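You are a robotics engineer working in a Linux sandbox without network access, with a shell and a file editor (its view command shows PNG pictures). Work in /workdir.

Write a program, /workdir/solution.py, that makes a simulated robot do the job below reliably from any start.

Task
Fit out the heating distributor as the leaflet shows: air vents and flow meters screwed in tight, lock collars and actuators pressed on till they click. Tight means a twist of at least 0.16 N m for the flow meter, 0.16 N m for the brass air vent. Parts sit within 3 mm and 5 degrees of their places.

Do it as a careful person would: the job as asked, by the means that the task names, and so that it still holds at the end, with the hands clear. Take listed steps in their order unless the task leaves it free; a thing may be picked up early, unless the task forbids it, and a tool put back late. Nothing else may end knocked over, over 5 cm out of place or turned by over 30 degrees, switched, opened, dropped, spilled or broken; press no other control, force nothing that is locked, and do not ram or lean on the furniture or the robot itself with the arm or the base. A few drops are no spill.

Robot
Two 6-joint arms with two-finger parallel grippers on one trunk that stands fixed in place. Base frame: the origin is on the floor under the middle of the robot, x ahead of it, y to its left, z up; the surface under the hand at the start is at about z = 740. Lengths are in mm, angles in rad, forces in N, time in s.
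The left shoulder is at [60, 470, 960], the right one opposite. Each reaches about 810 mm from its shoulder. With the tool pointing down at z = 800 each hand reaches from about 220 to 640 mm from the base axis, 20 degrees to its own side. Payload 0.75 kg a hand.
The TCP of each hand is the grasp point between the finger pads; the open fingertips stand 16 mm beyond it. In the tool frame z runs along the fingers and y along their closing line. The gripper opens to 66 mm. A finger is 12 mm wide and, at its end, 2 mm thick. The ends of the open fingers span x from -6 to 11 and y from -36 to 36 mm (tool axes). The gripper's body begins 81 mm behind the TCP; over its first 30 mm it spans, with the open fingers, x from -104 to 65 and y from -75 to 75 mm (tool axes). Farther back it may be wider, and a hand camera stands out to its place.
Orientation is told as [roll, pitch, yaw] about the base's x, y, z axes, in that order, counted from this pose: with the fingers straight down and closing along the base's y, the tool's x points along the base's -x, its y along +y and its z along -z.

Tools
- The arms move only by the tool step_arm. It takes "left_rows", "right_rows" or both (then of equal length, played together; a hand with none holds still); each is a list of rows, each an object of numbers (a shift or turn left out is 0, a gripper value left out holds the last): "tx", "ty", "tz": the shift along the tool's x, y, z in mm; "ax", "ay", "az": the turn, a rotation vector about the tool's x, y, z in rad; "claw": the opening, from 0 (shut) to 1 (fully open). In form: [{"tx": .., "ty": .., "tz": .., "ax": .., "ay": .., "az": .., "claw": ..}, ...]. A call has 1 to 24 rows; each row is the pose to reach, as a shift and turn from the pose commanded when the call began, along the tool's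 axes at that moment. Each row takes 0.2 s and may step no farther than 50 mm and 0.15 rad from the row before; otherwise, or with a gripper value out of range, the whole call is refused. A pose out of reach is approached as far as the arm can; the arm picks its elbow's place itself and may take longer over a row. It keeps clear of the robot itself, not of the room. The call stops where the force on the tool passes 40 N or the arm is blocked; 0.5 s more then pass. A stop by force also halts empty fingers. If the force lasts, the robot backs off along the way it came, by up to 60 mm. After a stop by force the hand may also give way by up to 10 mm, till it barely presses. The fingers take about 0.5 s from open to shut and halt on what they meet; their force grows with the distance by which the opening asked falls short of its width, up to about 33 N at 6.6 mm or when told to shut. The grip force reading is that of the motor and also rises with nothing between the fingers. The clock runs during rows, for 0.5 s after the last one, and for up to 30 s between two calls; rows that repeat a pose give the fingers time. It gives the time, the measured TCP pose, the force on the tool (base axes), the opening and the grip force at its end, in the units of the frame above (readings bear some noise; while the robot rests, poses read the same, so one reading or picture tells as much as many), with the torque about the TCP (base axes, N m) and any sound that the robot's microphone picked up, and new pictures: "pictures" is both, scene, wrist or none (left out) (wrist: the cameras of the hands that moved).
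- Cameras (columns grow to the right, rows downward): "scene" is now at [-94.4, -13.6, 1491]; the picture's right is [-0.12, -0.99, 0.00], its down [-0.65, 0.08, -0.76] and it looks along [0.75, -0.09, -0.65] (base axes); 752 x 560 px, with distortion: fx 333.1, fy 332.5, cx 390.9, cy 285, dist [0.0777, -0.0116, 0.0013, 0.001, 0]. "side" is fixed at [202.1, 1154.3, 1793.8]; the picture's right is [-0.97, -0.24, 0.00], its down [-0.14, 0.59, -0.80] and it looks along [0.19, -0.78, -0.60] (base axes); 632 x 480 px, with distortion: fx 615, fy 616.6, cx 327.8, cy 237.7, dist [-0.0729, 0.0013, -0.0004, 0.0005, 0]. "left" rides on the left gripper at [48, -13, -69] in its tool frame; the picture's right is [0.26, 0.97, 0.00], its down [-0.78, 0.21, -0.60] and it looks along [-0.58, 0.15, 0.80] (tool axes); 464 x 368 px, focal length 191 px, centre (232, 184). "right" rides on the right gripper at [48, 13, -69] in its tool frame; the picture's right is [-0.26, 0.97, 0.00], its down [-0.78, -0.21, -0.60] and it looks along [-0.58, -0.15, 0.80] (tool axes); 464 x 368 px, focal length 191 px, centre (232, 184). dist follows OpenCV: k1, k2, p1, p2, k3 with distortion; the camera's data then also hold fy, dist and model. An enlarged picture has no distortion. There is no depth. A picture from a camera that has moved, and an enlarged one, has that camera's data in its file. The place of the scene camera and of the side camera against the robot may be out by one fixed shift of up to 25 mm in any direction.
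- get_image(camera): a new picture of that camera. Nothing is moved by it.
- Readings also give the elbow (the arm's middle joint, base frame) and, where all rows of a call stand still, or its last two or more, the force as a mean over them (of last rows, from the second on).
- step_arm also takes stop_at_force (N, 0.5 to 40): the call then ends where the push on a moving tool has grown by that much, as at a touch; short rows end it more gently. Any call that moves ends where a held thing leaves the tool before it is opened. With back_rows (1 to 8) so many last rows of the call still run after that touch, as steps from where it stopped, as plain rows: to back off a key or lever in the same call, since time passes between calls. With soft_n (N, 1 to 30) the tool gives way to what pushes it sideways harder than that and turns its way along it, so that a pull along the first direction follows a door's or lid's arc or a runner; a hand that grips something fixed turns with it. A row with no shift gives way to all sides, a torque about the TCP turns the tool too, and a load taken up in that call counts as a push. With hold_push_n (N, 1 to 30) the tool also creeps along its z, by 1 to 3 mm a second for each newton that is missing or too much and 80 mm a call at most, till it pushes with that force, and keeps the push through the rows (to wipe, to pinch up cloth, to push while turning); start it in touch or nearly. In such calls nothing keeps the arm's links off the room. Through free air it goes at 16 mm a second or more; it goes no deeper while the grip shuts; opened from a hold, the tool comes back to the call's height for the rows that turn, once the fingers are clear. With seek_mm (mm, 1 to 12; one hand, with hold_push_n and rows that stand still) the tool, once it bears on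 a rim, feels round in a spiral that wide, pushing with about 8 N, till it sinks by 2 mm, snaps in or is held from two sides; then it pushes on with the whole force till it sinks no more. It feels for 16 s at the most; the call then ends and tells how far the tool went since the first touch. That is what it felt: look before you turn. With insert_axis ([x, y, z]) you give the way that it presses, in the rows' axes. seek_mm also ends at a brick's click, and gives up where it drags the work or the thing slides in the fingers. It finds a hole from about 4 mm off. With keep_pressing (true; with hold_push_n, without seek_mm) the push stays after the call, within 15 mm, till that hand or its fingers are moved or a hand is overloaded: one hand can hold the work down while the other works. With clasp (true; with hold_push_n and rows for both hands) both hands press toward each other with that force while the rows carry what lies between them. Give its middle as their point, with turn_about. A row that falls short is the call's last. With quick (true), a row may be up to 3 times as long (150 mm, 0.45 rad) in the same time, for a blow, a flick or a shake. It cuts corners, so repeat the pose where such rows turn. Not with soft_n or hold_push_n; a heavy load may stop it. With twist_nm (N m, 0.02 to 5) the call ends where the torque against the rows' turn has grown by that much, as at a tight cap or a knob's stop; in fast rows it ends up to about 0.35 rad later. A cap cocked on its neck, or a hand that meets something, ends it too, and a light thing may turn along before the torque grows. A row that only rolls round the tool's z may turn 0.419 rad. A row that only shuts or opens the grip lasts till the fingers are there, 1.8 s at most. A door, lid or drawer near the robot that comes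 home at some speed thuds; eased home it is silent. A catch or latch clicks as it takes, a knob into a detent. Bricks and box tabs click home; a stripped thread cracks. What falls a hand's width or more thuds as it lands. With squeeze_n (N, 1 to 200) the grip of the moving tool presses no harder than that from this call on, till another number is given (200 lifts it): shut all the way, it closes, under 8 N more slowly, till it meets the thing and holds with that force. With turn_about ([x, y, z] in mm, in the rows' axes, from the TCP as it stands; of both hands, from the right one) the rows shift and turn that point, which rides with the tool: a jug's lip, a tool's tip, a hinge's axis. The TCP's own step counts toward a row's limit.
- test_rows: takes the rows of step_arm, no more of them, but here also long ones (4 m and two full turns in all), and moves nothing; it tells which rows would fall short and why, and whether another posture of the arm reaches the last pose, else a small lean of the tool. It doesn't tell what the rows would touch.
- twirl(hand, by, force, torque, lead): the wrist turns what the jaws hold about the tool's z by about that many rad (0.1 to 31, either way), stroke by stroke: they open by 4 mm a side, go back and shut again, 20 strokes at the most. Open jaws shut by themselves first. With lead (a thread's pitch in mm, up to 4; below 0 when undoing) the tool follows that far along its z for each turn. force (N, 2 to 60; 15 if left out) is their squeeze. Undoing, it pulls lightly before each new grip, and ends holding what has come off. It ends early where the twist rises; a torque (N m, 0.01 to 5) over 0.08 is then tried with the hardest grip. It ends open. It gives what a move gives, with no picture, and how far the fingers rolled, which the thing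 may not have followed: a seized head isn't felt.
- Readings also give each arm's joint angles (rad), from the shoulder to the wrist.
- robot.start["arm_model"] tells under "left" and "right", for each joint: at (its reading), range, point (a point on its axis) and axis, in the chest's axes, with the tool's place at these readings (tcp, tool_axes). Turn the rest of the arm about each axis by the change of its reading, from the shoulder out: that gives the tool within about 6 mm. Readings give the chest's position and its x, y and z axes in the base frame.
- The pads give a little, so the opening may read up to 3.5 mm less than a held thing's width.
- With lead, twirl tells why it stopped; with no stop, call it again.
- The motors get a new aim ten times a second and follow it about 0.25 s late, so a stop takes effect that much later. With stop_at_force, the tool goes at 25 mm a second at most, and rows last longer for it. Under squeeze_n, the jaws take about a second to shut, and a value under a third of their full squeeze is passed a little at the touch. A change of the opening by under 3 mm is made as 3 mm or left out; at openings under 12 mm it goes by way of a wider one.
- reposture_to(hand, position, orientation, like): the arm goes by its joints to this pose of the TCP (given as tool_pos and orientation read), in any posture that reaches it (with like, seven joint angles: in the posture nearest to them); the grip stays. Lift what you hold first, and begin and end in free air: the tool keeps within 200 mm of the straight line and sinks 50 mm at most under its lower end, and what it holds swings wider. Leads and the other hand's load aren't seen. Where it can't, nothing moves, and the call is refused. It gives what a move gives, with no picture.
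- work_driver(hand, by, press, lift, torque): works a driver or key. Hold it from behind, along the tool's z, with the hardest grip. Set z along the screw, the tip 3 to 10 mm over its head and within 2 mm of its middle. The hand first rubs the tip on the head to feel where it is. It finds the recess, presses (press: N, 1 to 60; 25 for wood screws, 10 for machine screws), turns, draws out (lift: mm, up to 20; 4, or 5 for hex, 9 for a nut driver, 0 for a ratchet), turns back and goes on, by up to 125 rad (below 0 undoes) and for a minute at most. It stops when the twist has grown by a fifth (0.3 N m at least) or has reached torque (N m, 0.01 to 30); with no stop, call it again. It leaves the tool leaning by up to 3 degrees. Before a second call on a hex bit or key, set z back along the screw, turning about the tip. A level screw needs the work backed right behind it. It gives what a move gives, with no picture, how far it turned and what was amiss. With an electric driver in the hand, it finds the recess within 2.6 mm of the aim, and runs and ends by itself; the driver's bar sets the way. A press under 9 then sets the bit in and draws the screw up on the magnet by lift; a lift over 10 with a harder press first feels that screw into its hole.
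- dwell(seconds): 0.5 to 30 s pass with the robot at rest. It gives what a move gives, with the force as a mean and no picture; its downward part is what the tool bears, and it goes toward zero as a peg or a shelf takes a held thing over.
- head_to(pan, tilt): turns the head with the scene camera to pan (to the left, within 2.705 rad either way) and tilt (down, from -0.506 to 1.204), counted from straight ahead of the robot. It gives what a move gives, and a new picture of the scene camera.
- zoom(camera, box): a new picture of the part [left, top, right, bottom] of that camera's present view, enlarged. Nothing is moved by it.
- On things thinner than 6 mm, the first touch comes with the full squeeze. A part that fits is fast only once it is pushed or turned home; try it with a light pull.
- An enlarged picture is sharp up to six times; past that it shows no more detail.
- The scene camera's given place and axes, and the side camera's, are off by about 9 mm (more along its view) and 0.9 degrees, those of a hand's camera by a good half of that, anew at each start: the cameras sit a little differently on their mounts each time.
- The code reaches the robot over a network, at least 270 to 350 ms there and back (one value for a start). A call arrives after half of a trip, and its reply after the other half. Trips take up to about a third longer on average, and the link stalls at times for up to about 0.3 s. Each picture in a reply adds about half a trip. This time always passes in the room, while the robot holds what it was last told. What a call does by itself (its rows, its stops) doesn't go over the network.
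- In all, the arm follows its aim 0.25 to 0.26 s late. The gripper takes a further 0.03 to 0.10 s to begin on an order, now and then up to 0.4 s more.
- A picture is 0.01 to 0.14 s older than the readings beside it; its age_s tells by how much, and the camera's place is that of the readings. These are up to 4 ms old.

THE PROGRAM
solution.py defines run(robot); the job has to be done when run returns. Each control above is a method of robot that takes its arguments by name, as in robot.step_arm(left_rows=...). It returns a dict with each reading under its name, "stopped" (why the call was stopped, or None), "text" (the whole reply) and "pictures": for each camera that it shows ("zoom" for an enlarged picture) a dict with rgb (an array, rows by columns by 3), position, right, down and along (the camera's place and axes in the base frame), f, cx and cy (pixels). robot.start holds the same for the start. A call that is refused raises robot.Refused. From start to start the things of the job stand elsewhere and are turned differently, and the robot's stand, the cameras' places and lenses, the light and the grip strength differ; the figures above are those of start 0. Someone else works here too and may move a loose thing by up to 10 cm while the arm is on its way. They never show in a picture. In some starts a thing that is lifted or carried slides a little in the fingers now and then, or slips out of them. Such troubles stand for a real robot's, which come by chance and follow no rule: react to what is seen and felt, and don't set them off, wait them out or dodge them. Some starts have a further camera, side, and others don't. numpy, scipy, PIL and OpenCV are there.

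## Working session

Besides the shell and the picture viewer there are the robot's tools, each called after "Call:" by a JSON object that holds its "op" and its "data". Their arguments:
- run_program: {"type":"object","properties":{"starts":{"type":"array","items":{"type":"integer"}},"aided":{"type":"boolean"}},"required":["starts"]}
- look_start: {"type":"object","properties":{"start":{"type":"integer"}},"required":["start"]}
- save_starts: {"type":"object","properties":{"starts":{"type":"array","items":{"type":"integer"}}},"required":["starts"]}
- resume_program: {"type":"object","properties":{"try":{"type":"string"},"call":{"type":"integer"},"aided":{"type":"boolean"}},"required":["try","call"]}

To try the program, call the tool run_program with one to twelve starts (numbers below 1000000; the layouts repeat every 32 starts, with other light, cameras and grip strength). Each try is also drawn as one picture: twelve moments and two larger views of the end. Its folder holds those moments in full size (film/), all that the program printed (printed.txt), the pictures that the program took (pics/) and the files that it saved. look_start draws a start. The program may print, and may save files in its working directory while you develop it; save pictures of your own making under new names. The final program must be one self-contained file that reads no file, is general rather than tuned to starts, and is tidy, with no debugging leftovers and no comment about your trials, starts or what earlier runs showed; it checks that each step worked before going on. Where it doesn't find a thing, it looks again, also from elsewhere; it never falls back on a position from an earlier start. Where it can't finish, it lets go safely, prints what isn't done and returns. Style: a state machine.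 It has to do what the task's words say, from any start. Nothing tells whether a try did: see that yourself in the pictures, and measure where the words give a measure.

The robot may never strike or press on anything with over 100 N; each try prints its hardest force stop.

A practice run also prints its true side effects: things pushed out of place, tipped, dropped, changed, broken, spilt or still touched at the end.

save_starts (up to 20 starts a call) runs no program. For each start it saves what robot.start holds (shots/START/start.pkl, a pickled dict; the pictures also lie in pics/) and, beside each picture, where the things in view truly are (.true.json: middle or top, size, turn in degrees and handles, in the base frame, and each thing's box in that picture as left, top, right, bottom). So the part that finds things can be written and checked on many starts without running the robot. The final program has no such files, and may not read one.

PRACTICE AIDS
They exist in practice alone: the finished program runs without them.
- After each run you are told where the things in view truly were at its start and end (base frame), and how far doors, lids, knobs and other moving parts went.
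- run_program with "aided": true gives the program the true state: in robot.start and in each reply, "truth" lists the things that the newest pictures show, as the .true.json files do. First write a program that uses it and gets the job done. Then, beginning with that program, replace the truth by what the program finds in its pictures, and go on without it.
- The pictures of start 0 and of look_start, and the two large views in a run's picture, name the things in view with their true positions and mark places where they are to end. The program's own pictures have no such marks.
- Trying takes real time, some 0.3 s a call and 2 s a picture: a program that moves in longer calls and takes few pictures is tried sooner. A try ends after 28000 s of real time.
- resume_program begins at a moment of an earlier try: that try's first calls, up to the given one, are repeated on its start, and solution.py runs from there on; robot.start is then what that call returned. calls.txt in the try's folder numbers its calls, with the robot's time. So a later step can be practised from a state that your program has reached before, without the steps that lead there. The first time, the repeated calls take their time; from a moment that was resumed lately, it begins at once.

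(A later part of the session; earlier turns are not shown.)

```bash
cd /workdir/dev; cat p0_base.py p4_model.py p5_world.py
```

```text
import copy
import itertools
from dataclasses import dataclass, field, replace
from enum import Enum, auto

import cv2
import numpy as np
from scipy.ndimage import maximum_filter, minimum_filter1d
from scipy.spatial import ConvexHull
from scipy.spatial.transform import Rotation

# ---------------------------------------------------------------------------
# Poses: 4 x 4 matrices, or arrays of them; mm and rad
# ---------------------------------------------------------------------------

SIDEWAYS, UP = np.eye(3)[1:]


def norm(vectors):
    return np.linalg.norm(vectors, axis=-1)


def unit(vectors):
    return vectors / np.maximum(norm(vectors), 1e-9)[..., None]


def rot(vectors):
    vectors = np.array(vectors, float)
    return Rotation.from_rotvec(vectors.reshape(-1, 3)).as_matrix().reshape(*vectors.shape, 3)


def about(axis, angles):
    return rot(np.multiply.outer(angles, axis))


def rotvec(matrix):
    return Rotation.from_matrix(matrix).as_rotvec()


def frame(position=(0, 0, 0), axes=np.eye(3)):
    pose = np.zeros(np.broadcast_shapes(np.shape(position)[:-1], axes.shape[:-2]) + (4, 4))
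    pose[..., :3, :3], pose[..., :3, 3], pose[..., 3, 3] = axes, position, 1
    return pose


def inv(pose):
    return frame(-pose[:3, :3].T @ pose[:3, 3], pose[:3, :3].T)


def apply(pose, points):
    """Points carried by a pose; a list of points gives one list for each of many poses."""
    shift = pose[..., :3, 3] if pose.ndim == 2 else pose[..., None, :3, 3]
    return np.asarray(points, float) @ np.swapaxes(pose[..., :3, :3], -1, -2) + shift


def nudge(pose, step, pivot=None):
    """The pose shifted by step[:3] and turned by step[3:] about the pivot (its origin by default)."""
    pivot = pose[:3, 3] if pivot is None else pivot
    turn = rot(step[3:])
    return frame(pivot + step[:3] + turn @ (pose[:3, 3] - pivot), turn @ pose[:3, :3])


def gap(pose, goal):
    """The step that nudges pose onto goal."""
    return np.r_[goal[:3, 3] - pose[:3, 3], rotvec(goal[:3, :3] @ pose[:3, :3].T)]


def raised(pose, height):
    return frame(UP * height) @ pose


def bearing(vectors):
    return np.arctan2(vectors[..., 1], vectors[..., 0])


# ---------------------------------------------------------------------------
# Models: the distributor, the parts, their block, the leaflet and the gripper
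# ---------------------------------------------------------------------------

TABLE = 740.0
PORT_TOP, VALVE_TOP = 80.7, 83.0


def distributor_solids():
    """The bare distributor. Its origin is on the table; x points to the blue bar and y to the caps."""
    solids, middle = [], 52.2
    for x, colour in ((-50, "red"), (50, "blue")):
        solids += [Solid(along_y(rounded(16.3, 15.5, 4, -143, 102), x, middle), "brass"),
                   Solid(along_y(turned([(16.85, 121), (16.85, 134.7), (15.5, 137.9), (12.4, 139.2)]), x, middle), colour),
                   Solid(along_y(rod(21, 104.7, 121, sides=6), x, middle), "brass"),
                   Solid(along_y(rod(15, -153.7, -145, sides=6), x, middle), "brass"),
                   Solid(rod(13.45, 67.7, PORT_TOP, (x, -121.7, 0)), "brass"),
                   Solid(rod(8.9, PORT_TOP, PORT_TOP + 0.05, (x, -121.7, 0)), "hole")]
        for y in (87.9, -90.9):
            solids += [Solid(along_y(rounded(16.8, 16, 4.5, y - 5.5, y + 5.5), x, middle), "steel"),
                       Solid(box((x - 14.2, x + 14.2), (y - 11.6, y + 11.6), (2, 35.7)), "steel", 0.3)]
        for y in (55, 0, -55):
            solids.append(Solid(rod(12.2, 12.9, 24.9, (x, y, 0)), "brass"))
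            if colour == "red":
                solids += [Solid(rod(13.1, 67.7, PORT_TOP, (x, y, 0)), "brass"),
                           Solid(rod(10.6, PORT_TOP, PORT_TOP + 0.05, (x, y, 0)), "hole")]
            else:
                solids.append(Solid(turned([(15.05, 67.7), (15.05, VALVE_TOP - 2), (13.05, VALVE_TOP)], (x, y, 0)), "steel"))
    return solids + [Solid(box((-97.2, 97.2), (y - 11.5, y + 11.5), (0, 2)), "steel") for y in (87.9, -90.9)]


@dataclass(eq=False)
class Kind:
    """A kind of part. Its origin is the middle of its foot."""
    name: str
    solids: list
    height: float
    cap: float            # its radius at the very top
    width: float          # where it is gripped
    grip: float           # height of the fingertips on it
    high_grip: float      # and where there is no room for them so low
    home: float           # height of its foot over the table once it is fitted
    rest: float           # how far above its home it rests before it is fastened
    mouth: float          # how far above its home it has to be in line with its seat
    sleeve: float = 0     # how far its seat reaches into it before that
    straddle: float = 0   # the opening with which the fingertips press it on; 0 if it is screwed in
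    droop: float = 0      # by how much its top points down when it lies

    def __post_init__(self):
        self.bulk = [solid.points for solid in self.solids] + [rod(self.cap, 0, self.height)]
        self.skin = skin(np.concatenate(self.bulk), 8)
        self.hole = [Solid(rod(self.solids[0].points[:, 0].max() + 1, 11, 11.05), "hole")]


VENT = Kind("air vent", [Solid(turned([(7, 0), (7.95, 1.2), (7.95, 11.3)]), "brass"), Solid(rod(11, 11.3, 19.3, sides=12), "brass", 0),
                         Solid(turned([(13, 19.3), (15.8, 22.45), (15.8, 54)]), "brass", seams=[54]),
                         Solid(turned([(16.5, 54), (16.5, 60.2), (5, 63.8)]), "brass", seams=[54, 63.8])],
            height=72, cap=12, width=33, grip=38, high_grip=52, home=71, rest=5, mouth=10)
METER = Kind("flow meter", [Solid(turned([(9, 0), (10, 1), (10, 11)]), "brass"), Solid(rod(12.9, 11, 29.8), "black"),
                            Solid(rod(12.6, 29.8, 29.85), "grey", 0), Solid(turned([(6.9, 29.8), (6.9, 69), (3.5, 74)]), "glass", 0.5),
                            *(Solid(rod(7.05, z, z + 0.6, sides=24), "black", 0.5) for z in range(37, 62, 6))],
             height=74, cap=7, width=26, grip=17, high_grip=22, home=70.5, rest=7, mouth=10.5, droop=0.14)
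COLLAR = Kind("lock collar", [Solid(turned([(17.35, -0.3), (17.75, 22.6), (16.15, 26.1)]), "red"), Solid(rod(7.5, 26.1, 26.15), "hole")],
              height=26, cap=16, width=35, grip=11, high_grip=16, home=77, rest=5, mouth=46, sleeve=22, straddle=22)
ACTUATOR = Kind("actuator", [Solid(rod(19.4, 0, 11), "grey"), Solid(turned([(21.5, 11), (21.5, 47.9), (19.55, 52.1)]), "white"),
                             Solid(rod(10.75, 52.1, 55), "blue")],
                height=55, cap=11, width=43, grip=30, high_grip=40, home=70, rest=1.5, mouth=13, straddle=13)

KINDS = VENT, METER, COLLAR, ACTUATOR

# The seats on the distributor, in the leaflet's order.
SEATS = ([(VENT, (x, -121.7)) for x in (50, -50)] + [(METER, (-50, y)) for y in (-55, 0, 55)]
         + [(COLLAR, (-50, y)) for y in (55, 0, -55)] + [(ACTUATOR, (50, y)) for y in (55, 0, -55)])

DISTRIBUTOR = distributor_solids()
BLOCK_CORNER = np.array([62, 90, 22])
BLOCK = [Solid(box((-1, 1), (-1, 1), (0, 1)) * BLOCK_CORNER, "wood")]
BLOCK_HOLES = [(VENT, (34, y, 11)) for y in (-35, 35)] + [(METER, (-34, y, 11)) for y in (-60, 0, 60)]
LEAFLET = [Solid(np.r_[box((-96.5, -92), (-210, 210), (0,)), box((48, 52), (-210, 210), (265,))], "white"),
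           Solid(box((-92, 90), (-210, 210), (0, 2)), "white", 0.5),
           *(Solid([(x, y + side, z) for x, z in ((-92, 2), (76, 2), (27, 220)) for side in (-1.5, 1.5)], "white", 0.5)
             for y in (-127, 127))]
LEAFLET_BULK = [box((x, 96), (-212, 212), (0, (x + 118) * 1.82)) for x in np.linspace(-100, 29, 7)]

CHEST = [Solid(box((-20, 158), (-620, 620), (890, 912)), "black")]
# The points between the fingertips, in the tool's frame, that go on the axis of a standing and of a fallen part.
TIP, PAD = np.array([6.0, 0.0, 14.0]), np.array([3.0, 0.0, 9.0])


def finger_pieces(opening, side, tip_end=16):
    tip, middle, knee, root = (box(xs, side * (opening / 2 + np.array(ys)), (z,)) for xs, ys, z in (
        ((-2, 8), (0.2, 1.85), tip_end), ((-19.6, 18.2), (5, 23.3), -34), ((-29, 31), (6.8, 28), -56), ((-21, 22), (7.3, 28), -80)))
    return np.r_[tip, middle], np.r_[middle, knee, root]


def finger_solids(opening):
    """Both fingers, in the tool's frame."""
    return [Solid(piece, "black", weight) for side in (-1, 1) for piece, weight in zip(finger_pieces(opening, side), (1, 0))]


FINGER_SKIN = np.concatenate([skin(piece, 6) for piece in finger_pieces(0, 1, tip_end=9)])
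PALM_SKIN = np.r_[skin(box((-21, 21), (-75, 75), (-108, -78)), 9), skin(box((-35, 35), (-50, 50), (-108, -82)), 9),
                  skin(box((-104, -35), (-22, 22), (-150, -85)), 12)]
CAMERA_SKIN = np.r_[skin(box((44, 65), (4, 25), (-88, -68)), 6), skin(box((35, 60), (4, 25), (-108, -88)), 9)]
LINK_RADIUS = 36.0


# ---------------------------------------------------------------------------
# The world: what stands where, and how much room there is around it
# ---------------------------------------------------------------------------

class Setback(Exception):
    """A step did not work out."""


@dataclass(eq=False)
class Part:
    kind: Kind
    pose: np.ndarray
    sunk: bool = False   # its threaded stub is out of sight in a hole
    sure: bool = False   # a hand has seen it from close by, or has set it there

    @property
    def solids(self):
        return self.kind.solids[self.sunk:]

    @property
    def foot(self):
        return self.pose[:3, 3]

    @property
    def middle(self):
        return apply(self.pose, UP * self.kind.height / 2)

    @property
    def upright(self):
        return self.pose[2, 2] > 0.95


@dataclass(eq=False)
class Place:
    """A seat on the distributor, or a place where a part only waits."""
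    kind: Kind
    rest: np.ndarray           # where the part's foot comes to rest
    mouth: float               # how far above that it may first meet something
    home: np.ndarray = None    # on a seat: where its foot is once it is fastened
    axes: np.ndarray = field(default_factory=lambda: np.eye(3))
    part: Part = None
    done: bool = False
    clicked: bool = False
    put_off: bool = False
    setbacks: int = 0

    @property
    def sleeve(self):
        return 0 if self.home is None else self.kind.sleeve

    def site(self, height=0.0):
        return frame(self.rest + UP * height, self.axes)

    def filled(self):
        """A part as it rests here."""
        return Part(self.kind, self.site(), sunk=bool(self.axes[2, 2] > 0.95 and not self.kind.straddle), sure=True)


def lying_axes(kind, count):
    """So many directions in which a part's axis can lie."""
    return about(UP, np.arange(count) * 2 * np.pi / count) @ about(SIDEWAYS, kind.droop)[:, 0]


def resting(kind, axis, spots, eye):
    """The poses of a part that rests on each of the spots with its axis this way, and the same side to an eye."""
    along = np.broadcast_to(axis, spots.shape)
    across = unit(np.cross(along, spots - eye))
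    axes = np.stack([np.cross(across, along), across, along], -1)
    depth = min((solid.points @ axes[0, 2]).min() for solid in kind.solids)
    return frame(spots - kind.height / 2 * along * (1, 1, 0) - UP * depth, axes)


class Obstacles:
    """Convex things as upright prisms, each a rectangle with rounded corners that reaches down to the table."""

    def __init__(self, hulls, margin):
        self.prisms = []
        for points in hulls:
            plan, top = points[:, :2].astype(np.float32), points[:, 2].max() + margin
            middle, radius = cv2.minEnclosingCircle(plan)
            centre, size, angle = cv2.minAreaRect(plan)
            if np.pi * radius ** 2 < np.prod(size):
                self.prisms.append((np.array(middle), np.eye(2), np.zeros(2), radius + margin, top))
            else:
                self.prisms.append((np.array(centre), about(UP, np.radians(angle))[:2, :2], np.array(size) / 2, margin, top))

    def clearance(self, points, radii, enough):
        """The least distance, up to `enough`, for each of many sets of balls."""
        low = points[..., 2] - radii
        least = np.minimum(low.min(1) - TABLE, enough)
        owner, ball = np.nonzero(low < max(prism[-1] for prism in self.prisms) + enough)
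        order = np.argsort(low[owner, ball])
        owner, ball = owner[order], ball[order]
        low, points, radii = low[owner, ball], points[owner, ball], radii[ball]
        for centre, axes, half, radius, top in self.prisms:
            count, span = np.searchsorted(low, top + enough), norm(half) + radius + enough
            near = np.flatnonzero(abs(points[:count, 1] - centre[1]) < span + radii[:count])
            beyond = abs((points[near, :2] - centre) @ axes) - half
            aside = norm(np.maximum(beyond, 0)) + np.minimum(beyond.max(1), 0) - radius
            above = points[near, 2] - top
            distance = np.hypot(np.maximum(aside, 0), np.maximum(above, 0)) + np.minimum(np.maximum(aside, above), 0)
            np.minimum.at(least, owner[near], distance - radii[near])
        return least


class World:
    def __init__(self, distributor):
        self.distributor, self.leaflet, self.block = distributor, None, None
        self.loose, self.seats = [], []
        self.doubted = []   # spots at which a hand did not find the part that it came for
        for kind, (x, y) in SEATS:
            home = apply(distributor, (x, y, kind.home))
            self.seats.append(Place(kind, home + UP * kind.rest, kind.mouth - kind.rest, home))

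    def mounted(self):
        return [seat.part for seat in self.seats if seat.part]

    def missing(self, kind):
        """How many parts of a kind are not accounted for."""
        return sum(seat.kind is kind for seat in self.seats) - sum(part.kind is kind for part in self.loose + self.mounted())

    def doubts(self, part):
        """How often a hand has not found a part where this one seems to be."""
        return sum(norm((part.foot - spot)[:2]) < 8 for spot in self.doubted)

    def is_near(self, point):
        """Whether a point is on, under or close by the distributor."""
        return (abs(apply(inv(self.distributor), point)[:2]) < (105, 185)).all()

    def is_open(self, seat):
        """Whether a seat is there to take a part: a collar needs its flow meter under it."""
        under = [other for other in self.seats if other.kind is METER and norm((other.home - seat.home)[:2]) < 1]
        return seat.kind is not COLLAR or under[0].done

    def doubt_clicks(self, point):
        """Something was heard to come off near a point: what has clicked on there is to be pressed again."""
        for seat in self.seats:
            seat.done &= not (seat.clicked and norm(seat.home - point) < 130)

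    def adopt(self, seat):
        """A loose part of the right kind that already stands on a seat stays there."""
        for part in self.loose:
            if part.kind is seat.kind and part.upright and norm(part.foot - seat.rest) < 8:
                seat.part = part
        self.loose = [part for part in self.loose if part is not seat.part]

    def sockets(self, kind):
        """The free seats and holes that take a part of this kind. A vent also goes where a flow meter does, a collar on a valve."""
        seats = [seat for seat in self.seats if not seat.part and self.is_open(seat)]
        places = [seat for seat in seats if seat.kind is kind]
        places += [Place(kind, seat.home + UP * 0.5, 10) for seat in seats if kind is VENT and seat.kind is METER]
        places += [Place(kind, seat.home + UP * (VALVE_TOP - ACTUATOR.home), 8) for seat in seats if kind is COLLAR and seat.kind is ACTUATOR]
        if self.block is not None:
            places += [Place(kind, apply(self.block, foot), 11) for owner, foot in BLOCK_HOLES if kind in (owner, VENT)]
        points = np.concatenate([apply(part.pose, part.kind.skin) for part in self.loose] + [np.zeros((1, 3))])
        return [place for place in places if norm((points - place.rest)[:, :2]).min() > kind.width / 2 + 2]

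    def bodies(self, camera, parts=None):
        """The furniture and these parts (all, by default) as solids with their poses in the camera's frame."""
        things = [(DISTRIBUTOR, self.distributor), (LEAFLET, self.leaflet), (BLOCK, self.block)]
        things += [(part.solids, part.pose) for part in (self.loose + self.mounted() if parts is None else parts)]
        return [(solids, inv(camera) @ pose) for solids, pose in things if pose is not None]

    def obstacles(self, site=None, without=(), margin=0.0):
        """What the arms keep clear of, but for some parts and what stands on the upright line through a site."""
        hulls = [apply(pose, solid.points) for solids, pose in self.bodies(np.eye(4), []) if solids is not LEAFLET for solid in solids]
        for part in self.loose + self.mounted():
            if part not in without:
                hulls += [apply(part.pose, points) for points in part.kind.bulk]
        if site is not None:
            hulls = [points for points in hulls if norm(points.mean(0)[:2] - site[:2]) > 5]
        return Obstacles(hulls + [apply(self.leaflet, points) for points in LEAFLET_BULK if self.leaflet is not None], margin)
```

```bash
cd /workdir/dev; cat p7_arm.py p8_plan.py
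```

```text
# ---------------------------------------------------------------------------
# An arm: where its hand truly is, and moves that allow for its friction
# ---------------------------------------------------------------------------

OPEN = 66.0
TOUCH = 11.0            # N upward on the tool: more than the joints' friction shows
WRIST_FRICTION = 0.12   # N m that a free turn about the upright shows
SLACK = np.array([0.0017, 0.021, 0.0055, 0.003, 0.003, 0.004])   # half the dead band of each joint
PLAY = np.array([0.0008, 0.004, 0.002, 0.002, 0.002, 0.002])     # less than this is not worth turning a joint back for
SAG = np.array([0, 0.009, 0, 0, 0, 0])                           # of the joints, once a stop has reset the command
STIFFNESS = np.array([900, 200, 900, 110, 110, 110]) * 1000.0    # N mm / rad
ROW_KEYS = ("tx", "ty", "tz", "ax", "ay", "az")


class Arm:
    """A Kalman filter keeps the arm's errors: a nudge of its shoulder, its joints' offsets, a nudge of its camera."""

    def __init__(self, robot, hand):
        self.robot, self.hand = robot, hand
        self.read(robot.dwell(seconds=0.5))
        self.view = self.picture()
        self.nominal_mount = inv(self.reading) @ self.view.given
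        self.errors = np.zeros(18)
        self.doubt = np.diag(np.r_[18, 18, 3, 0.005, 0.005, 0.02, 0.015, 0.015, 0.015, 0.05, 0.05, 0.03,
                                   4, 4, 6, 0.007, 0.007, 0.007] ** 2)
        self.seen_at, self.command = self.joints, self.reading
        self.sag, self.way = np.zeros(6), np.zeros(6)
        self.held, self.hold = None, None   # the part in the fingers, and the tool's pose in that part's frame
        self.opening = OPEN                 # as last commanded
        self.clicks, self.pops = 0, []      # how often a part was heard to click on; where the tool was when one came off
        self.failures = []                  # the tool's poses at which steps have gone wrong

    def read(self, reply):
        axes = Rotation.from_euler("xyz", reply[f"{self.hand}_orientation"]).as_matrix() @ DOWN
        self.reading = frame(reply[f"{self.hand}_tool_pos"], axes)
        self.joints = inverse(self.hand, self.reading)
        self.width = reply[f"{self.hand}_grip_width"]
        self.push, self.twist = reply[f"{self.hand}_ft_force"][2], reply[f"{self.hand}_torque"][2]
        return reply

    # --- where things are ---

    def tool(self, joints=None, errors=None):
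        """Where the tool truly is at these joint readings."""
        joints, errors = self.joints if joints is None else joints, self.errors if errors is None else errors
        return nudge(np.eye(4), errors[:6], SHOULDER[self.hand]) @ forward(self.hand, joints + errors[6:12])[0]

    def mount(self, errors=None):
        return nudge(self.nominal_mount, (self.errors if errors is None else errors)[12:])

    def camera(self, errors=None):
        return self.tool(errors=errors) @ self.mount(errors)

    def joints_for(self, pose):
        """The joint readings at which the tool truly has this pose, or comes nearest to it."""
        return inverse(self.hand, inv(nudge(np.eye(4), self.errors[:6], SHOULDER[self.hand])) @ pose, 0.22) - self.errors[6:12]

    def part_pose(self):
        return self.tool() @ inv(self.hold)

    def balls(self, joints, opening, laden=False):
        """Centres and radii of balls that fill out the arm, for each of many joint readings."""
        finger = FINGER_SKIN + SIDEWAYS * opening / 2
        points = np.r_[finger, finger * (1, -1, 1), PALM_SKIN, CAMERA_SKIN * (1, -SIDE[self.hand], 1)]
        if laden and self.held:
            points = np.r_[points, apply(inv(self.hold), self.held.kind.skin)]
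        base = nudge(np.eye(4), self.errors[:6], SHOULDER[self.hand])
        tool, hinges, _ = forward(self.hand, joints + self.errors[6:12])
        chain = hinges[0], hinges[2], hinges[4], tool[:, :3, 3] - 125 * tool[:, :3, 2]
        links = np.concatenate([np.linspace(a, b, count, axis=1) for a, b, count in zip(chain, chain[1:], (16, 16, 5))], 1)
        return (apply(base, np.concatenate([apply(tool, points), links], 1)),
                np.r_[np.zeros(len(points)), np.full(links.shape[1], LINK_RADIUS)])

    # --- seeing ---

    def picture(self):
        return Picture(self.robot.get_image(camera=self.hand)["pictures"][self.hand])

    def close_up(self, point, half_width):
        return enlarged(self.robot, self.hand, self.view, apply(inv(self.camera()), point), half_width)

    def fingers(self):
        """The fingers as a body in the camera's frame."""
        return finger_solids(self.width), inv(self.mount())

    def in_the_way(self):
        """The fingers and what they hold, as bodies in the camera's frame."""
        return [self.fingers()] + ([(self.held.solids, inv(self.hold @ self.mount()))] if self.held else [])

    def learn(self, picture, solids, predict, centre, others, least):
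        """Fits a model whose pose in the camera's frame is predict(errors), and updates the errors by it."""
        def linearised(errors):
            pose = predict(errors)

            def miss(other):
                return np.r_[apply(other, centre) - apply(pose, centre), gap(pose, other)[3:]]

            return pose, miss, np.array([miss(predict(errors + step)) * 1e4 for step in np.eye(18) * 1e-4]).T

        self.doubt[6:12, 6:12] += np.eye(6) * 0.002 ** 2 * min(1.0, norm(self.joints - self.seen_at))
        self.seen_at = self.joints
        floor = spread_of(0.3, 0.1)
        pose, _, slope = linearised(self.errors)
        prior = slope @ self.doubt @ slope.T + floor
        pivot = apply(pose, centre)
        if np.sqrt(np.trace(prior[:3, :3])) > 3:
            found = search([picture], solids, pose, pivot, 1.5 * prior, others, tries=3000)
        else:
            found = fit([picture], solids, pose, pivot, 9 * prior, others)
        if found.score < least or found.count < 40:
            return False
        noise, errors = floor + np.linalg.inv(found.information + 0.01 * np.linalg.inv(prior)), self.errors
        for _ in range(3):
            _, miss, slope = linearised(errors)
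            gain = self.doubt @ slope.T @ np.linalg.inv(slope @ self.doubt @ slope.T + noise)
            errors = self.errors + gain @ (miss(found.pose) + slope @ (errors - self.errors))
        self.errors, self.doubt = errors, self.doubt - gain @ slope @ self.doubt
        return True

    def take_bearings(self, world, picture=None):
        """Corrects the arm's errors by a look at the distributor and at its own fingers."""
        picture, to_distributor = picture or self.picture(), inv(world.distributor)
        fitted = [seat.part for seat in world.seats if seat.done]
        solids = DISTRIBUTOR + [solid.moved(to_distributor @ part.pose) for part in fitted for solid in part.solids]
        others = [(part.solids, inv(self.camera()) @ part.pose) for part in world.loose + world.mounted() if part not in fitted]
        seen = self.learn(picture, solids, lambda errors: inv(self.camera(errors)) @ world.distributor, UP * 60,
                          self.in_the_way() + others, 0.2)
        if not self.held:
            self.learn(picture, self.fingers()[0], lambda errors: inv(self.mount(errors)), np.zeros(3), [], 0.4)
        return seen

    def find(self, world, part, shift, picture=None, if_hidden=None):
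        """The pose at which this hand's camera sees a part, within about `shift` (x, y, z) of its known one, or None."""
        picture, camera = picture or self.picture(), self.camera()
        pose = inv(camera) @ part.pose
        others = self.in_the_way() + world.bodies(camera, [other for other in world.loose + world.mounted() if other is not part])
        prior = spread_of(shift, 0.3 if part.upright else 3, camera[:3, :3].T)
        found = search([picture], part.solids, pose, apply(pose, UP * part.kind.grip), prior, others, tries=600)
        if found.score > 0.23 and found.count > 15:
            return camera @ found.pose
        return if_hidden if len(Edges(picture, part.solids, pose, others).points) < 25 else None

    def find_anyhow(self, world, kind, spot):
        """A part that is not accounted for near a spot, standing or fallen: a wide look, then a close one at the best find."""
        finds = []
        for radius, least in ((90, 0.16), (16, 0.21)):
            picture = self.close_up(spot, radius + 50)
            picture.hide(self.in_the_way())
            score, part = spot_anyhow(picture, self.camera(), world, kind, spot, radius, finds)
            if score < least or world.doubts(part) > 2:
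                return None
            finds, spot = [part], part.middle
        return part

    def grips(self, kind):
        return abs(self.width + 1.5 - kind.width) < 4

    def check_hold(self, world):
        """Looks how the part sits in the fingers, between which it may have slid and turned."""
        kind, mount = self.held.kind, inv(self.mount())
        if not self.grips(kind):
            raise Setback(f"the {kind.name} is not between the fingers")
        picture = self.close_up(apply(self.part_pose(), UP * kind.height * 0.4), 25 + 0.6 * kind.height)
        others, best = [self.fingers()] + world.bodies(self.camera()), None
        for shift, slide, turn in ((1.5, 0, 1), (4, 0, 5), (7, 6, 15), (4, 20, 8)):
            pose = mount @ inv(self.hold) @ frame(-UP * slide)
            prior = spread_of((shift, 0.5, shift), (0.6, turn, 0.6), mount[:3, :3])
            prior[:3, :3] += np.outer(pose[:3, 2], pose[:3, 2]) * (0.4 * slide) ** 2
            found = search([picture], self.held.solids, pose, apply(mount, TIP), prior, others, int(400 * shift), 2)
            best = found if best is None or found.score > 1.15 * best.score else best
            if turn > 1 and best.score > 0.3:
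                break
        if best.score < 0.2:
            raise Setback(f"the {kind.name} is not to be made out between the fingers")
        self.hold = inv(best.pose) @ mount

    # --- moving ---

    def send(self, aims, opening=None, **options):
        """Commands these poses as they are, with rows in between where a step is too long. Tells why it stopped."""
        poses = [self.command]
        for goal in aims:
            origin, step = poses[-1], gap(poses[-1], goal)
            count = int(max(norm(step[:3]) / 48, norm(step[3:]) / 0.145)) + 1
            poses += [nudge(origin, step * (k + 1) / count) for k in range(count)]
        for first in range(1, len(poses), 24):
            steps = [inv(self.command) @ pose for pose in poses[first:first + 24]]
            rows = [dict(zip(ROW_KEYS, np.r_[step[:3, 3], rotvec(step[:3, :3])].tolist())) for step in steps]
            if opening is not None:
                rows[0]["claw"], self.opening = min(1.0, opening / OPEN), opening
            reply = self.read(self.robot.step_arm(**{f"{self.hand}_rows": rows}, **options))
            self.clicks += any(word in str(reply.get("heard")) for word in ("snap", "click"))
            self.pops += [self.tool()[:3, 3]] * ("pop" in str(reply.get("heard")))
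            self.command = poses[first:first + 24][-1]
            if reply["stopped"]:
                self.command, self.sag = self.reading, SAG.copy()
                return reply["stopped"]
        return None

    def follow(self, path, opening=None, **options):
        """Goes through a list of joint readings, leading each joint by its dead band. Tells why it stopped."""
        aims, reached = [], self.joints
        for goal in path:
            self.way = np.where(abs(goal - reached) > PLAY, np.sign(goal - reached), self.way)
            reached = np.where(np.sign(goal - reached) == self.way, goal, reached)
            aims.append(forward(self.hand, reached - self.sag + self.way * SLACK)[0])
        return self.send(aims, opening, **options)

    def bear(self, path, force=0.0, opening=None):
        """Follows a path along which the hand may touch something, pushing down with about this force."""
        stopped = self.follow(path + self.yielding(force), opening)
        if stopped:
            raise Setback(f"the {self.hand} arm was stopped: {stopped}")

    def go(self, path, opening=None):
        """Follows a path through free air; the lag at its end shows how much the arm sags."""
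        self.bear(path, opening=opening)
        if self.push < TOUCH:
            sag = self.joints - inverse(self.hand, self.command) + self.way * SLACK
            self.sag += (sag - self.sag) * (0.7, 0.9, 0.7, 0.7, 0.7, 0.7)
        elif self.tool()[2, 3] > self.tool(path[-1])[2, 3] + 6:
            self.relax()
            raise Setback(f"the {self.hand} hand has met something")

    def relax(self, opening=None):
        """Stops pushing, and stays where it is."""
        self.way = np.zeros(6)
        self.bear(np.array([self.joints] * 2), opening=opening)

    def yielding(self, force):
        """By how much the joints have to be led for the fingertips to push down with this force."""
        return jacobian(self.hand, self.joints)[2] * -force / STIFFNESS

    def line(self, origin, goal, stride=25.0):
        """The joint readings along a straight line of the tool."""
        step = gap(origin, goal)
        count = int(max(norm(step[:3]) / stride, norm(step[3:]) / 0.12)) + 1
        return self.joints_for(np.array([nudge(origin, step * (k + 1) / count) for k in range(count)]))

    def slide(self, goal, stride=25.0):
        self.go(self.line(self.tool(), goal, stride))

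    def settle(self, goal):
        """Goes to a pose, and again while it misses it by more than the joints' friction explains."""
        for _ in range(3):
            self.slide(goal)
            miss = gap(self.tool(), goal)
            if norm(miss[:2]) < 2 and abs(miss[2]) < 4:
                return

    def rise(self, height, stride=25.0):
        goal = raised(self.tool(), height)
        for _ in range(3):
            self.slide(goal, stride)
            if self.tool()[2, 3] > goal[2, 3] - 6:
                return

    def claw(self, opening):
        self.send([self.command] * 2, opening)

    def route(self, goal, height):
        """Straight up to a height, across by a line in the joints, and straight down to the goal."""
        origin = self.tool()
        start, end = (raised(pose, max(0, height - pose[2, 3])) for pose in (origin, goal))
        up, across = self.line(origin, start, 30), self.joints_for(end)
        count = int(abs((across - up[-1]) * (3, 3, 2, 1, 1, 1)).max() / 0.14) + 1
        return up, np.linspace(up[-1], across, count + 1)[1:], self.line(end, goal, 30)

    def travel(self, world, goal, opening=None):
        """Goes to a pose by the lowest way that keeps well clear of everything, and sets the fingers there."""
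        obstacles = world.obstacles()
        ends = obstacles.clearance(*self.balls(np.array([self.joints, self.joints_for(goal)]), self.width, laden=True), 28).min()
        options = []
        for height in np.arange(min(self.tool()[2, 3], goal[2, 3]), 1200, 25):
            up, across, down = self.route(goal, height)
            crossing, climbing = (obstacles.clearance(*self.balls(path, self.width, laden=True), 28).min()
                                  for path in (np.r_[up[-1:], across], np.r_[up, down]))
            options.append((crossing + 5 * min(0, climbing - min(ends, 8)), np.r_[up, up[-1:], across, across[[-1, -1]], down]))
            if options[-1][0] > 27:
                break
        self.go(max(options, key=lambda option: option[0])[1])
        self.go(self.line(self.tool(), goal), opening)

    def resting_pose(self):
        return frame((300, SIDE[self.hand] * 560, 1070), aim(0, 0))

    def wake(self):
        """Goes up and aside, out of the scene camera's view, and sets the commanded pose to a known one."""
        goal = self.resting_pose()
        self.go(np.concatenate(self.route(goal, 1100)), OPEN)
        orientation = Rotation.from_matrix(goal[:3, :3] @ DOWN).as_euler("xyz")
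        self.read(self.robot.reposture_to(hand=self.hand, position=goal[:3, 3].tolist(), orientation=orientation.tolist()))
        self.command, self.sag = goal, np.zeros(6)

    def park(self, world):
        if norm(gap(self.tool(), self.resting_pose())[:3]) > 60:
            self.travel(world, self.resting_pose())


# ---------------------------------------------------------------------------
# Planning: which arm, with its fingers leaning how far, and from which side
# ---------------------------------------------------------------------------

TILTS = np.arange(0.2, 1.25, 0.1)         # of the fingers against the axis of a standing part
ANY_TILTS = np.arange(-2.7, 2.75, 0.15)   # and of a fallen one
HEADINGS = np.radians(np.arange(-180, 180, 5))
LEAST_ROOM, AMPLE_ROOM = 1.0, 9.0
POOR, GOOD = 1.5, 6.0                     # merits: not to be tried; not to be bettered by a handover
PICK_SPARES, REGRIP_SPARE = (20, 10), 12  # how much wider than the part the fingers open
SLIDE = 26.0                              # how far a collar may slide down its glass by itself
HOVER = 20.0
SIDE_BANDS, MIDDLE_BANDS = ((-475, -199), (200, 476)), ((-125, -49), (-25, 26), (50, 126))


@dataclass
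class Stance:
    """How a hand stands to a part."""
    arm: Arm
    hold: np.ndarray   # the tool's pose in the part's frame
    heading: float     # the turn of that frame about the part's axis
    sweep: float       # how far the hand can turn about the axis either way
    opening: float
    merit: float

    def tool(self, site, turn=0.0):
        return site @ frame(axes=about(UP, self.heading + turn)) @ self.hold


@dataclass
class Move:
    part: Part
    stance: Stance   # at the pick
    place: Place
    merit: float


def holds_at(height, tilts=TILTS, point=TIP):
    """Tool poses, one for each tilt, with a point of the tool on a part's axis."""
    return frame(UP * height, aim(0, tilts)) @ frame(-point)


def ease(joints):
    """From 0 down: how far the arm keeps from being stretched, from a straight wrist and from its limits."""
    _, _, elbow, roll, wrist, twist = np.moveaxis(joints, -1, 0)
    possible = (elbow > 0.23) & (wrist > 0.25) & (wrist < 2.0) & (abs(roll) < 2.0) & (abs(twist) < 2.4)
    return np.where(possible, 20 * np.minimum(elbow - 0.5, 0) + 6 * np.minimum(wrist - 0.5, 0) - 0.3 * abs(twist), -np.inf)


def stances(arm, obstacles, site, holds, rise, opening, sweeping=False):
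    """For each hold, the best stance to a part at a site, with the fingers closing level and room to rise so far."""
    poses = site @ frame(axes=about(UP, HEADINGS)) @ holds[:, None]
    joints = arm.joints_for(poses)
    merit = np.minimum(ease(joints), ease(arm.joints_for(raised(poses, rise))))
    merit[abs(poses[..., 2, 1]) > 0.1] = -np.inf
    possible = np.isfinite(merit)
    if possible.any():
        room = obstacles.clearance(*arm.balls(joints[possible], opening), AMPLE_ROOM)
        merit[possible] += np.where(room > LEAST_ROOM, room, -np.inf)
    merit -= 2 * abs(np.arccos(np.clip(-poses[..., 2, 2], -1, 1)) - 0.5) + 5 * abs(poses[..., 2, 1])
    for failed in arm.failures:
        alike = ((poses * failed)[..., :3, :3].sum((-1, -2)) > 2.9) & (norm((poses - failed)[..., :3, 3]) < 80) & (merit > POOR)
        merit[alike] -= 0.3 * (merit[alike] - POOR)
    spans = (2, 3, 4, 5, 7, 10) if sweeping else (0,)
    merit = np.stack([minimum_filter1d(merit, 2 * span + 1, axis=1, mode="wrap") + (1.3 * np.log2(span / 10) if span else 0)
                      for span in spans], 1)
    best = [np.unravel_index(table.argmax(), table.shape) for table in merit]
    return [Stance(arm, hold, HEADINGS[heading], np.radians(5 * spans[span]), opening, table.max())
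            for hold, table, (span, heading) in zip(holds, merit, best)]


def best_of(options):
    best = max(filter(None, options), key=lambda option: option.merit, default=None)
    return best if best and np.isfinite(best.merit) else None


def pick_stances(world, arm, part, holds, without=()):
    """The fingers open less wide where that gives them more room."""
    obstacles = world.obstacles(part.foot if part.upright else None, [part, *without])
    wide, narrow = (stances(arm, obstacles, part.pose, holds, 25, part.kind.width + spare) for spare in PICK_SPARES)
    return [max(first, replace(second, merit=second.merit - 1), key=lambda stance: stance.merit) for first, second in zip(wide, narrow)]


def put_stances(world, arm, place, holds, final=False, without=()):
    """At its final place, a threaded part also needs room for a first stroke."""
    kind, lift = place.kind, SLIDE if place.sleeve else 0
    return stances(arm, world.obstacles(place.rest, without), place.site(lift), holds, place.mouth + place.sleeve + 8 - lift,
                   kind.width + REGRIP_SPARE, sweeping=final and not kind.straddle)


def fastening_stance(world, arms, seat):
    """The fingertips stand on the top of a pressed-on part. A screwed one is gripped higher up where that gives more room."""
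    kind, obstacles = seat.kind, world.obstacles(seat.home)
    if kind.straddle:
        tasks = [(kind.height + 2.7, kind.straddle, 0)]
    else:
        tasks = [(kind.grip + 1.5, kind.width + REGRIP_SPARE, 0), (kind.grip + 6, kind.width + REGRIP_SPARE - 2, 1)]
    return best_of(replace(stance, merit=stance.merit - cost) for arm in arms for height, opening, cost in tasks
                   for stance in stances(arm, obstacles, frame(seat.home), holds_at(height), 15, opening, not kind.straddle))


def viewing_stance(world, arms, spot):
    """From where a hand's camera looks at a spot as steeply and as closely as it can, well clear of everything."""
    obstacles = world.obstacles(margin=18)
    return best_of(replace(stance, merit=stance.merit - 5 * tilt - distance / 30) for arm in arms for distance in (150, 200)
                   for tilt, stance in zip(TILTS, stances(arm, obstacles, frame(spot), holds_at(0, TILTS[:7], UP * distance), 0, OPEN))
                   if stance.merit > 5)


def free_spots(world, bands, radius=50):
    """In each of some bands across the table, the spot with the most room around it, if it is free within the radius."""
    obstacles, chosen = world.obstacles(), []
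    for band in bands:
        spots = grid((300, 551), band, 12.5).reshape(-1, 3)
        low, high = (obstacles.clearance(spots[:, None] + UP * height, np.zeros(1), height) for height in (radius, 110))
        order = np.argsort(0.02 * norm(spots - (400, np.mean(band), TABLE)) - high)
        chosen += list(spots[order][low[order] > radius - 1][:1])
    return chosen


def waiting_places(world, kind):
    """Where a part can wait upright. One that is pressed on has a flat foot, and must not wait where it would catch."""
    if not kind.straddle:
        return world.sockets(kind)
    return ([place for place in world.sockets(kind) if place.home is None]
            + [Place(kind, spot, 8) for spot in free_spots(world, SIDE_BANDS + MIDDLE_BANDS, kind.width / 2 + 15)])


def lying_places(world, kind):
    spots = np.array(free_spots(world, SIDE_BANDS)).reshape(-1, 1, 3)
    poses = [resting(kind, axis, spot, spot + UP)[0] for spot in spots for axis in lying_axes(kind, 8)]
    return [Place(kind, pose[:3, 3], 8, axes=pose[:3, :3]) for pose in poses]


def jointly(first, second):
    """The merit of two steps, which is mostly that of the worse one."""
    return 0.85 * min(first, second) + 0.15 * max(first, second)


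def best_move(world, arms, parts, holds, goals, stops, final=False):
    """The move that brings one of the parts to a goal or, where no one grip does well, to a stop for another grip."""
    gone = parts if len(parts) == 1 else []

    def picks_of(parts):
        return {(arm, part): pick_stances(world, arm, part, holds, gone) for arm in arms for part in parts}

    def puts_at(places, final=False):
        return {(arm, place): put_stances(world, arm, place, holds, final, gone) for arm in arms for place in places}

    def best_pair(picks, puts):
        return best_of(Move(part, pick, place, jointly(pick.merit, put.merit)) for arm, part in picks for other, place in puts
                       if other is arm for pick, put in zip(picks[arm, part], puts[arm, place]))

    picks, puts = picks_of(parts), puts_at(goals, final)
    options = [best_pair(picks, puts)]
    if not (options[0] and options[0].merit > GOOD):
        for place in stops:
            onward = best_pair(picks_of([place.filled()]), puts)
            first = onward and best_pair(picks, puts_at([place]))
            options.append(first and replace(first, merit=jointly(first.merit, onward.merit)))
    return max((move for move in options if move and move.merit > POOR), default=None,
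               key=lambda move: move.merit - 2 * (move.place in stops))


def move_of(world, arms, parts, goals, stops, final=False):
    """The best move of one of some parts, all standing or all fallen; a standing one is gripped higher up where that helps."""
    kind = parts[0].kind
    if not parts[0].upright:
        return best_move(world, arms, parts, holds_at(kind.grip + 3, ANY_TILTS, PAD), goals, lying_places(world, kind))
    move = best_move(world, arms, parts, holds_at(kind.grip), goals, stops, final)
    if move and move.merit > GOOD - 1:
        return move
    higher = best_move(world, arms, parts, holds_at(kind.high_grip), goals, stops, final)
    return best_of([move, higher and replace(higher, merit=higher.merit - 1)])


def clearing_move(world, arms):
    """A part on the table so near the distributor that fitted ones would bar the way to it is taken away first."""
    for part in world.loose:
        if world.is_near(part.middle) and part.middle[2] < TABLE + 60:
            places = [place for place in waiting_places(world, part.kind) if not (place.rest[2] < TABLE + 60 and world.is_near(place.rest))]
            move = move_of(world, arms, [part], [place for place in places if not world.is_near(place.rest)] or places, [])
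            if move:
                return move
    return None


def next_move(world, arms, seat):
    """The next move toward filling a seat: first a part that waits on the distributor, last one that has fallen over."""
    parts = [part for part in world.loose if part.kind is seat.kind]
    standing = [part for part in parts if part.upright]
    standing = [part for part in standing if part.foot[2] > TABLE + 50] or standing
    places = [place for place in waiting_places(world, seat.kind) if place is not seat]
    move = clearing_move(world, arms) or standing and move_of(world, arms, standing, [seat], places, final=True)
    for part in parts:
        if not move and not part.upright:
            move = move_of(world, arms, [part], places, [])
    return move or None
```

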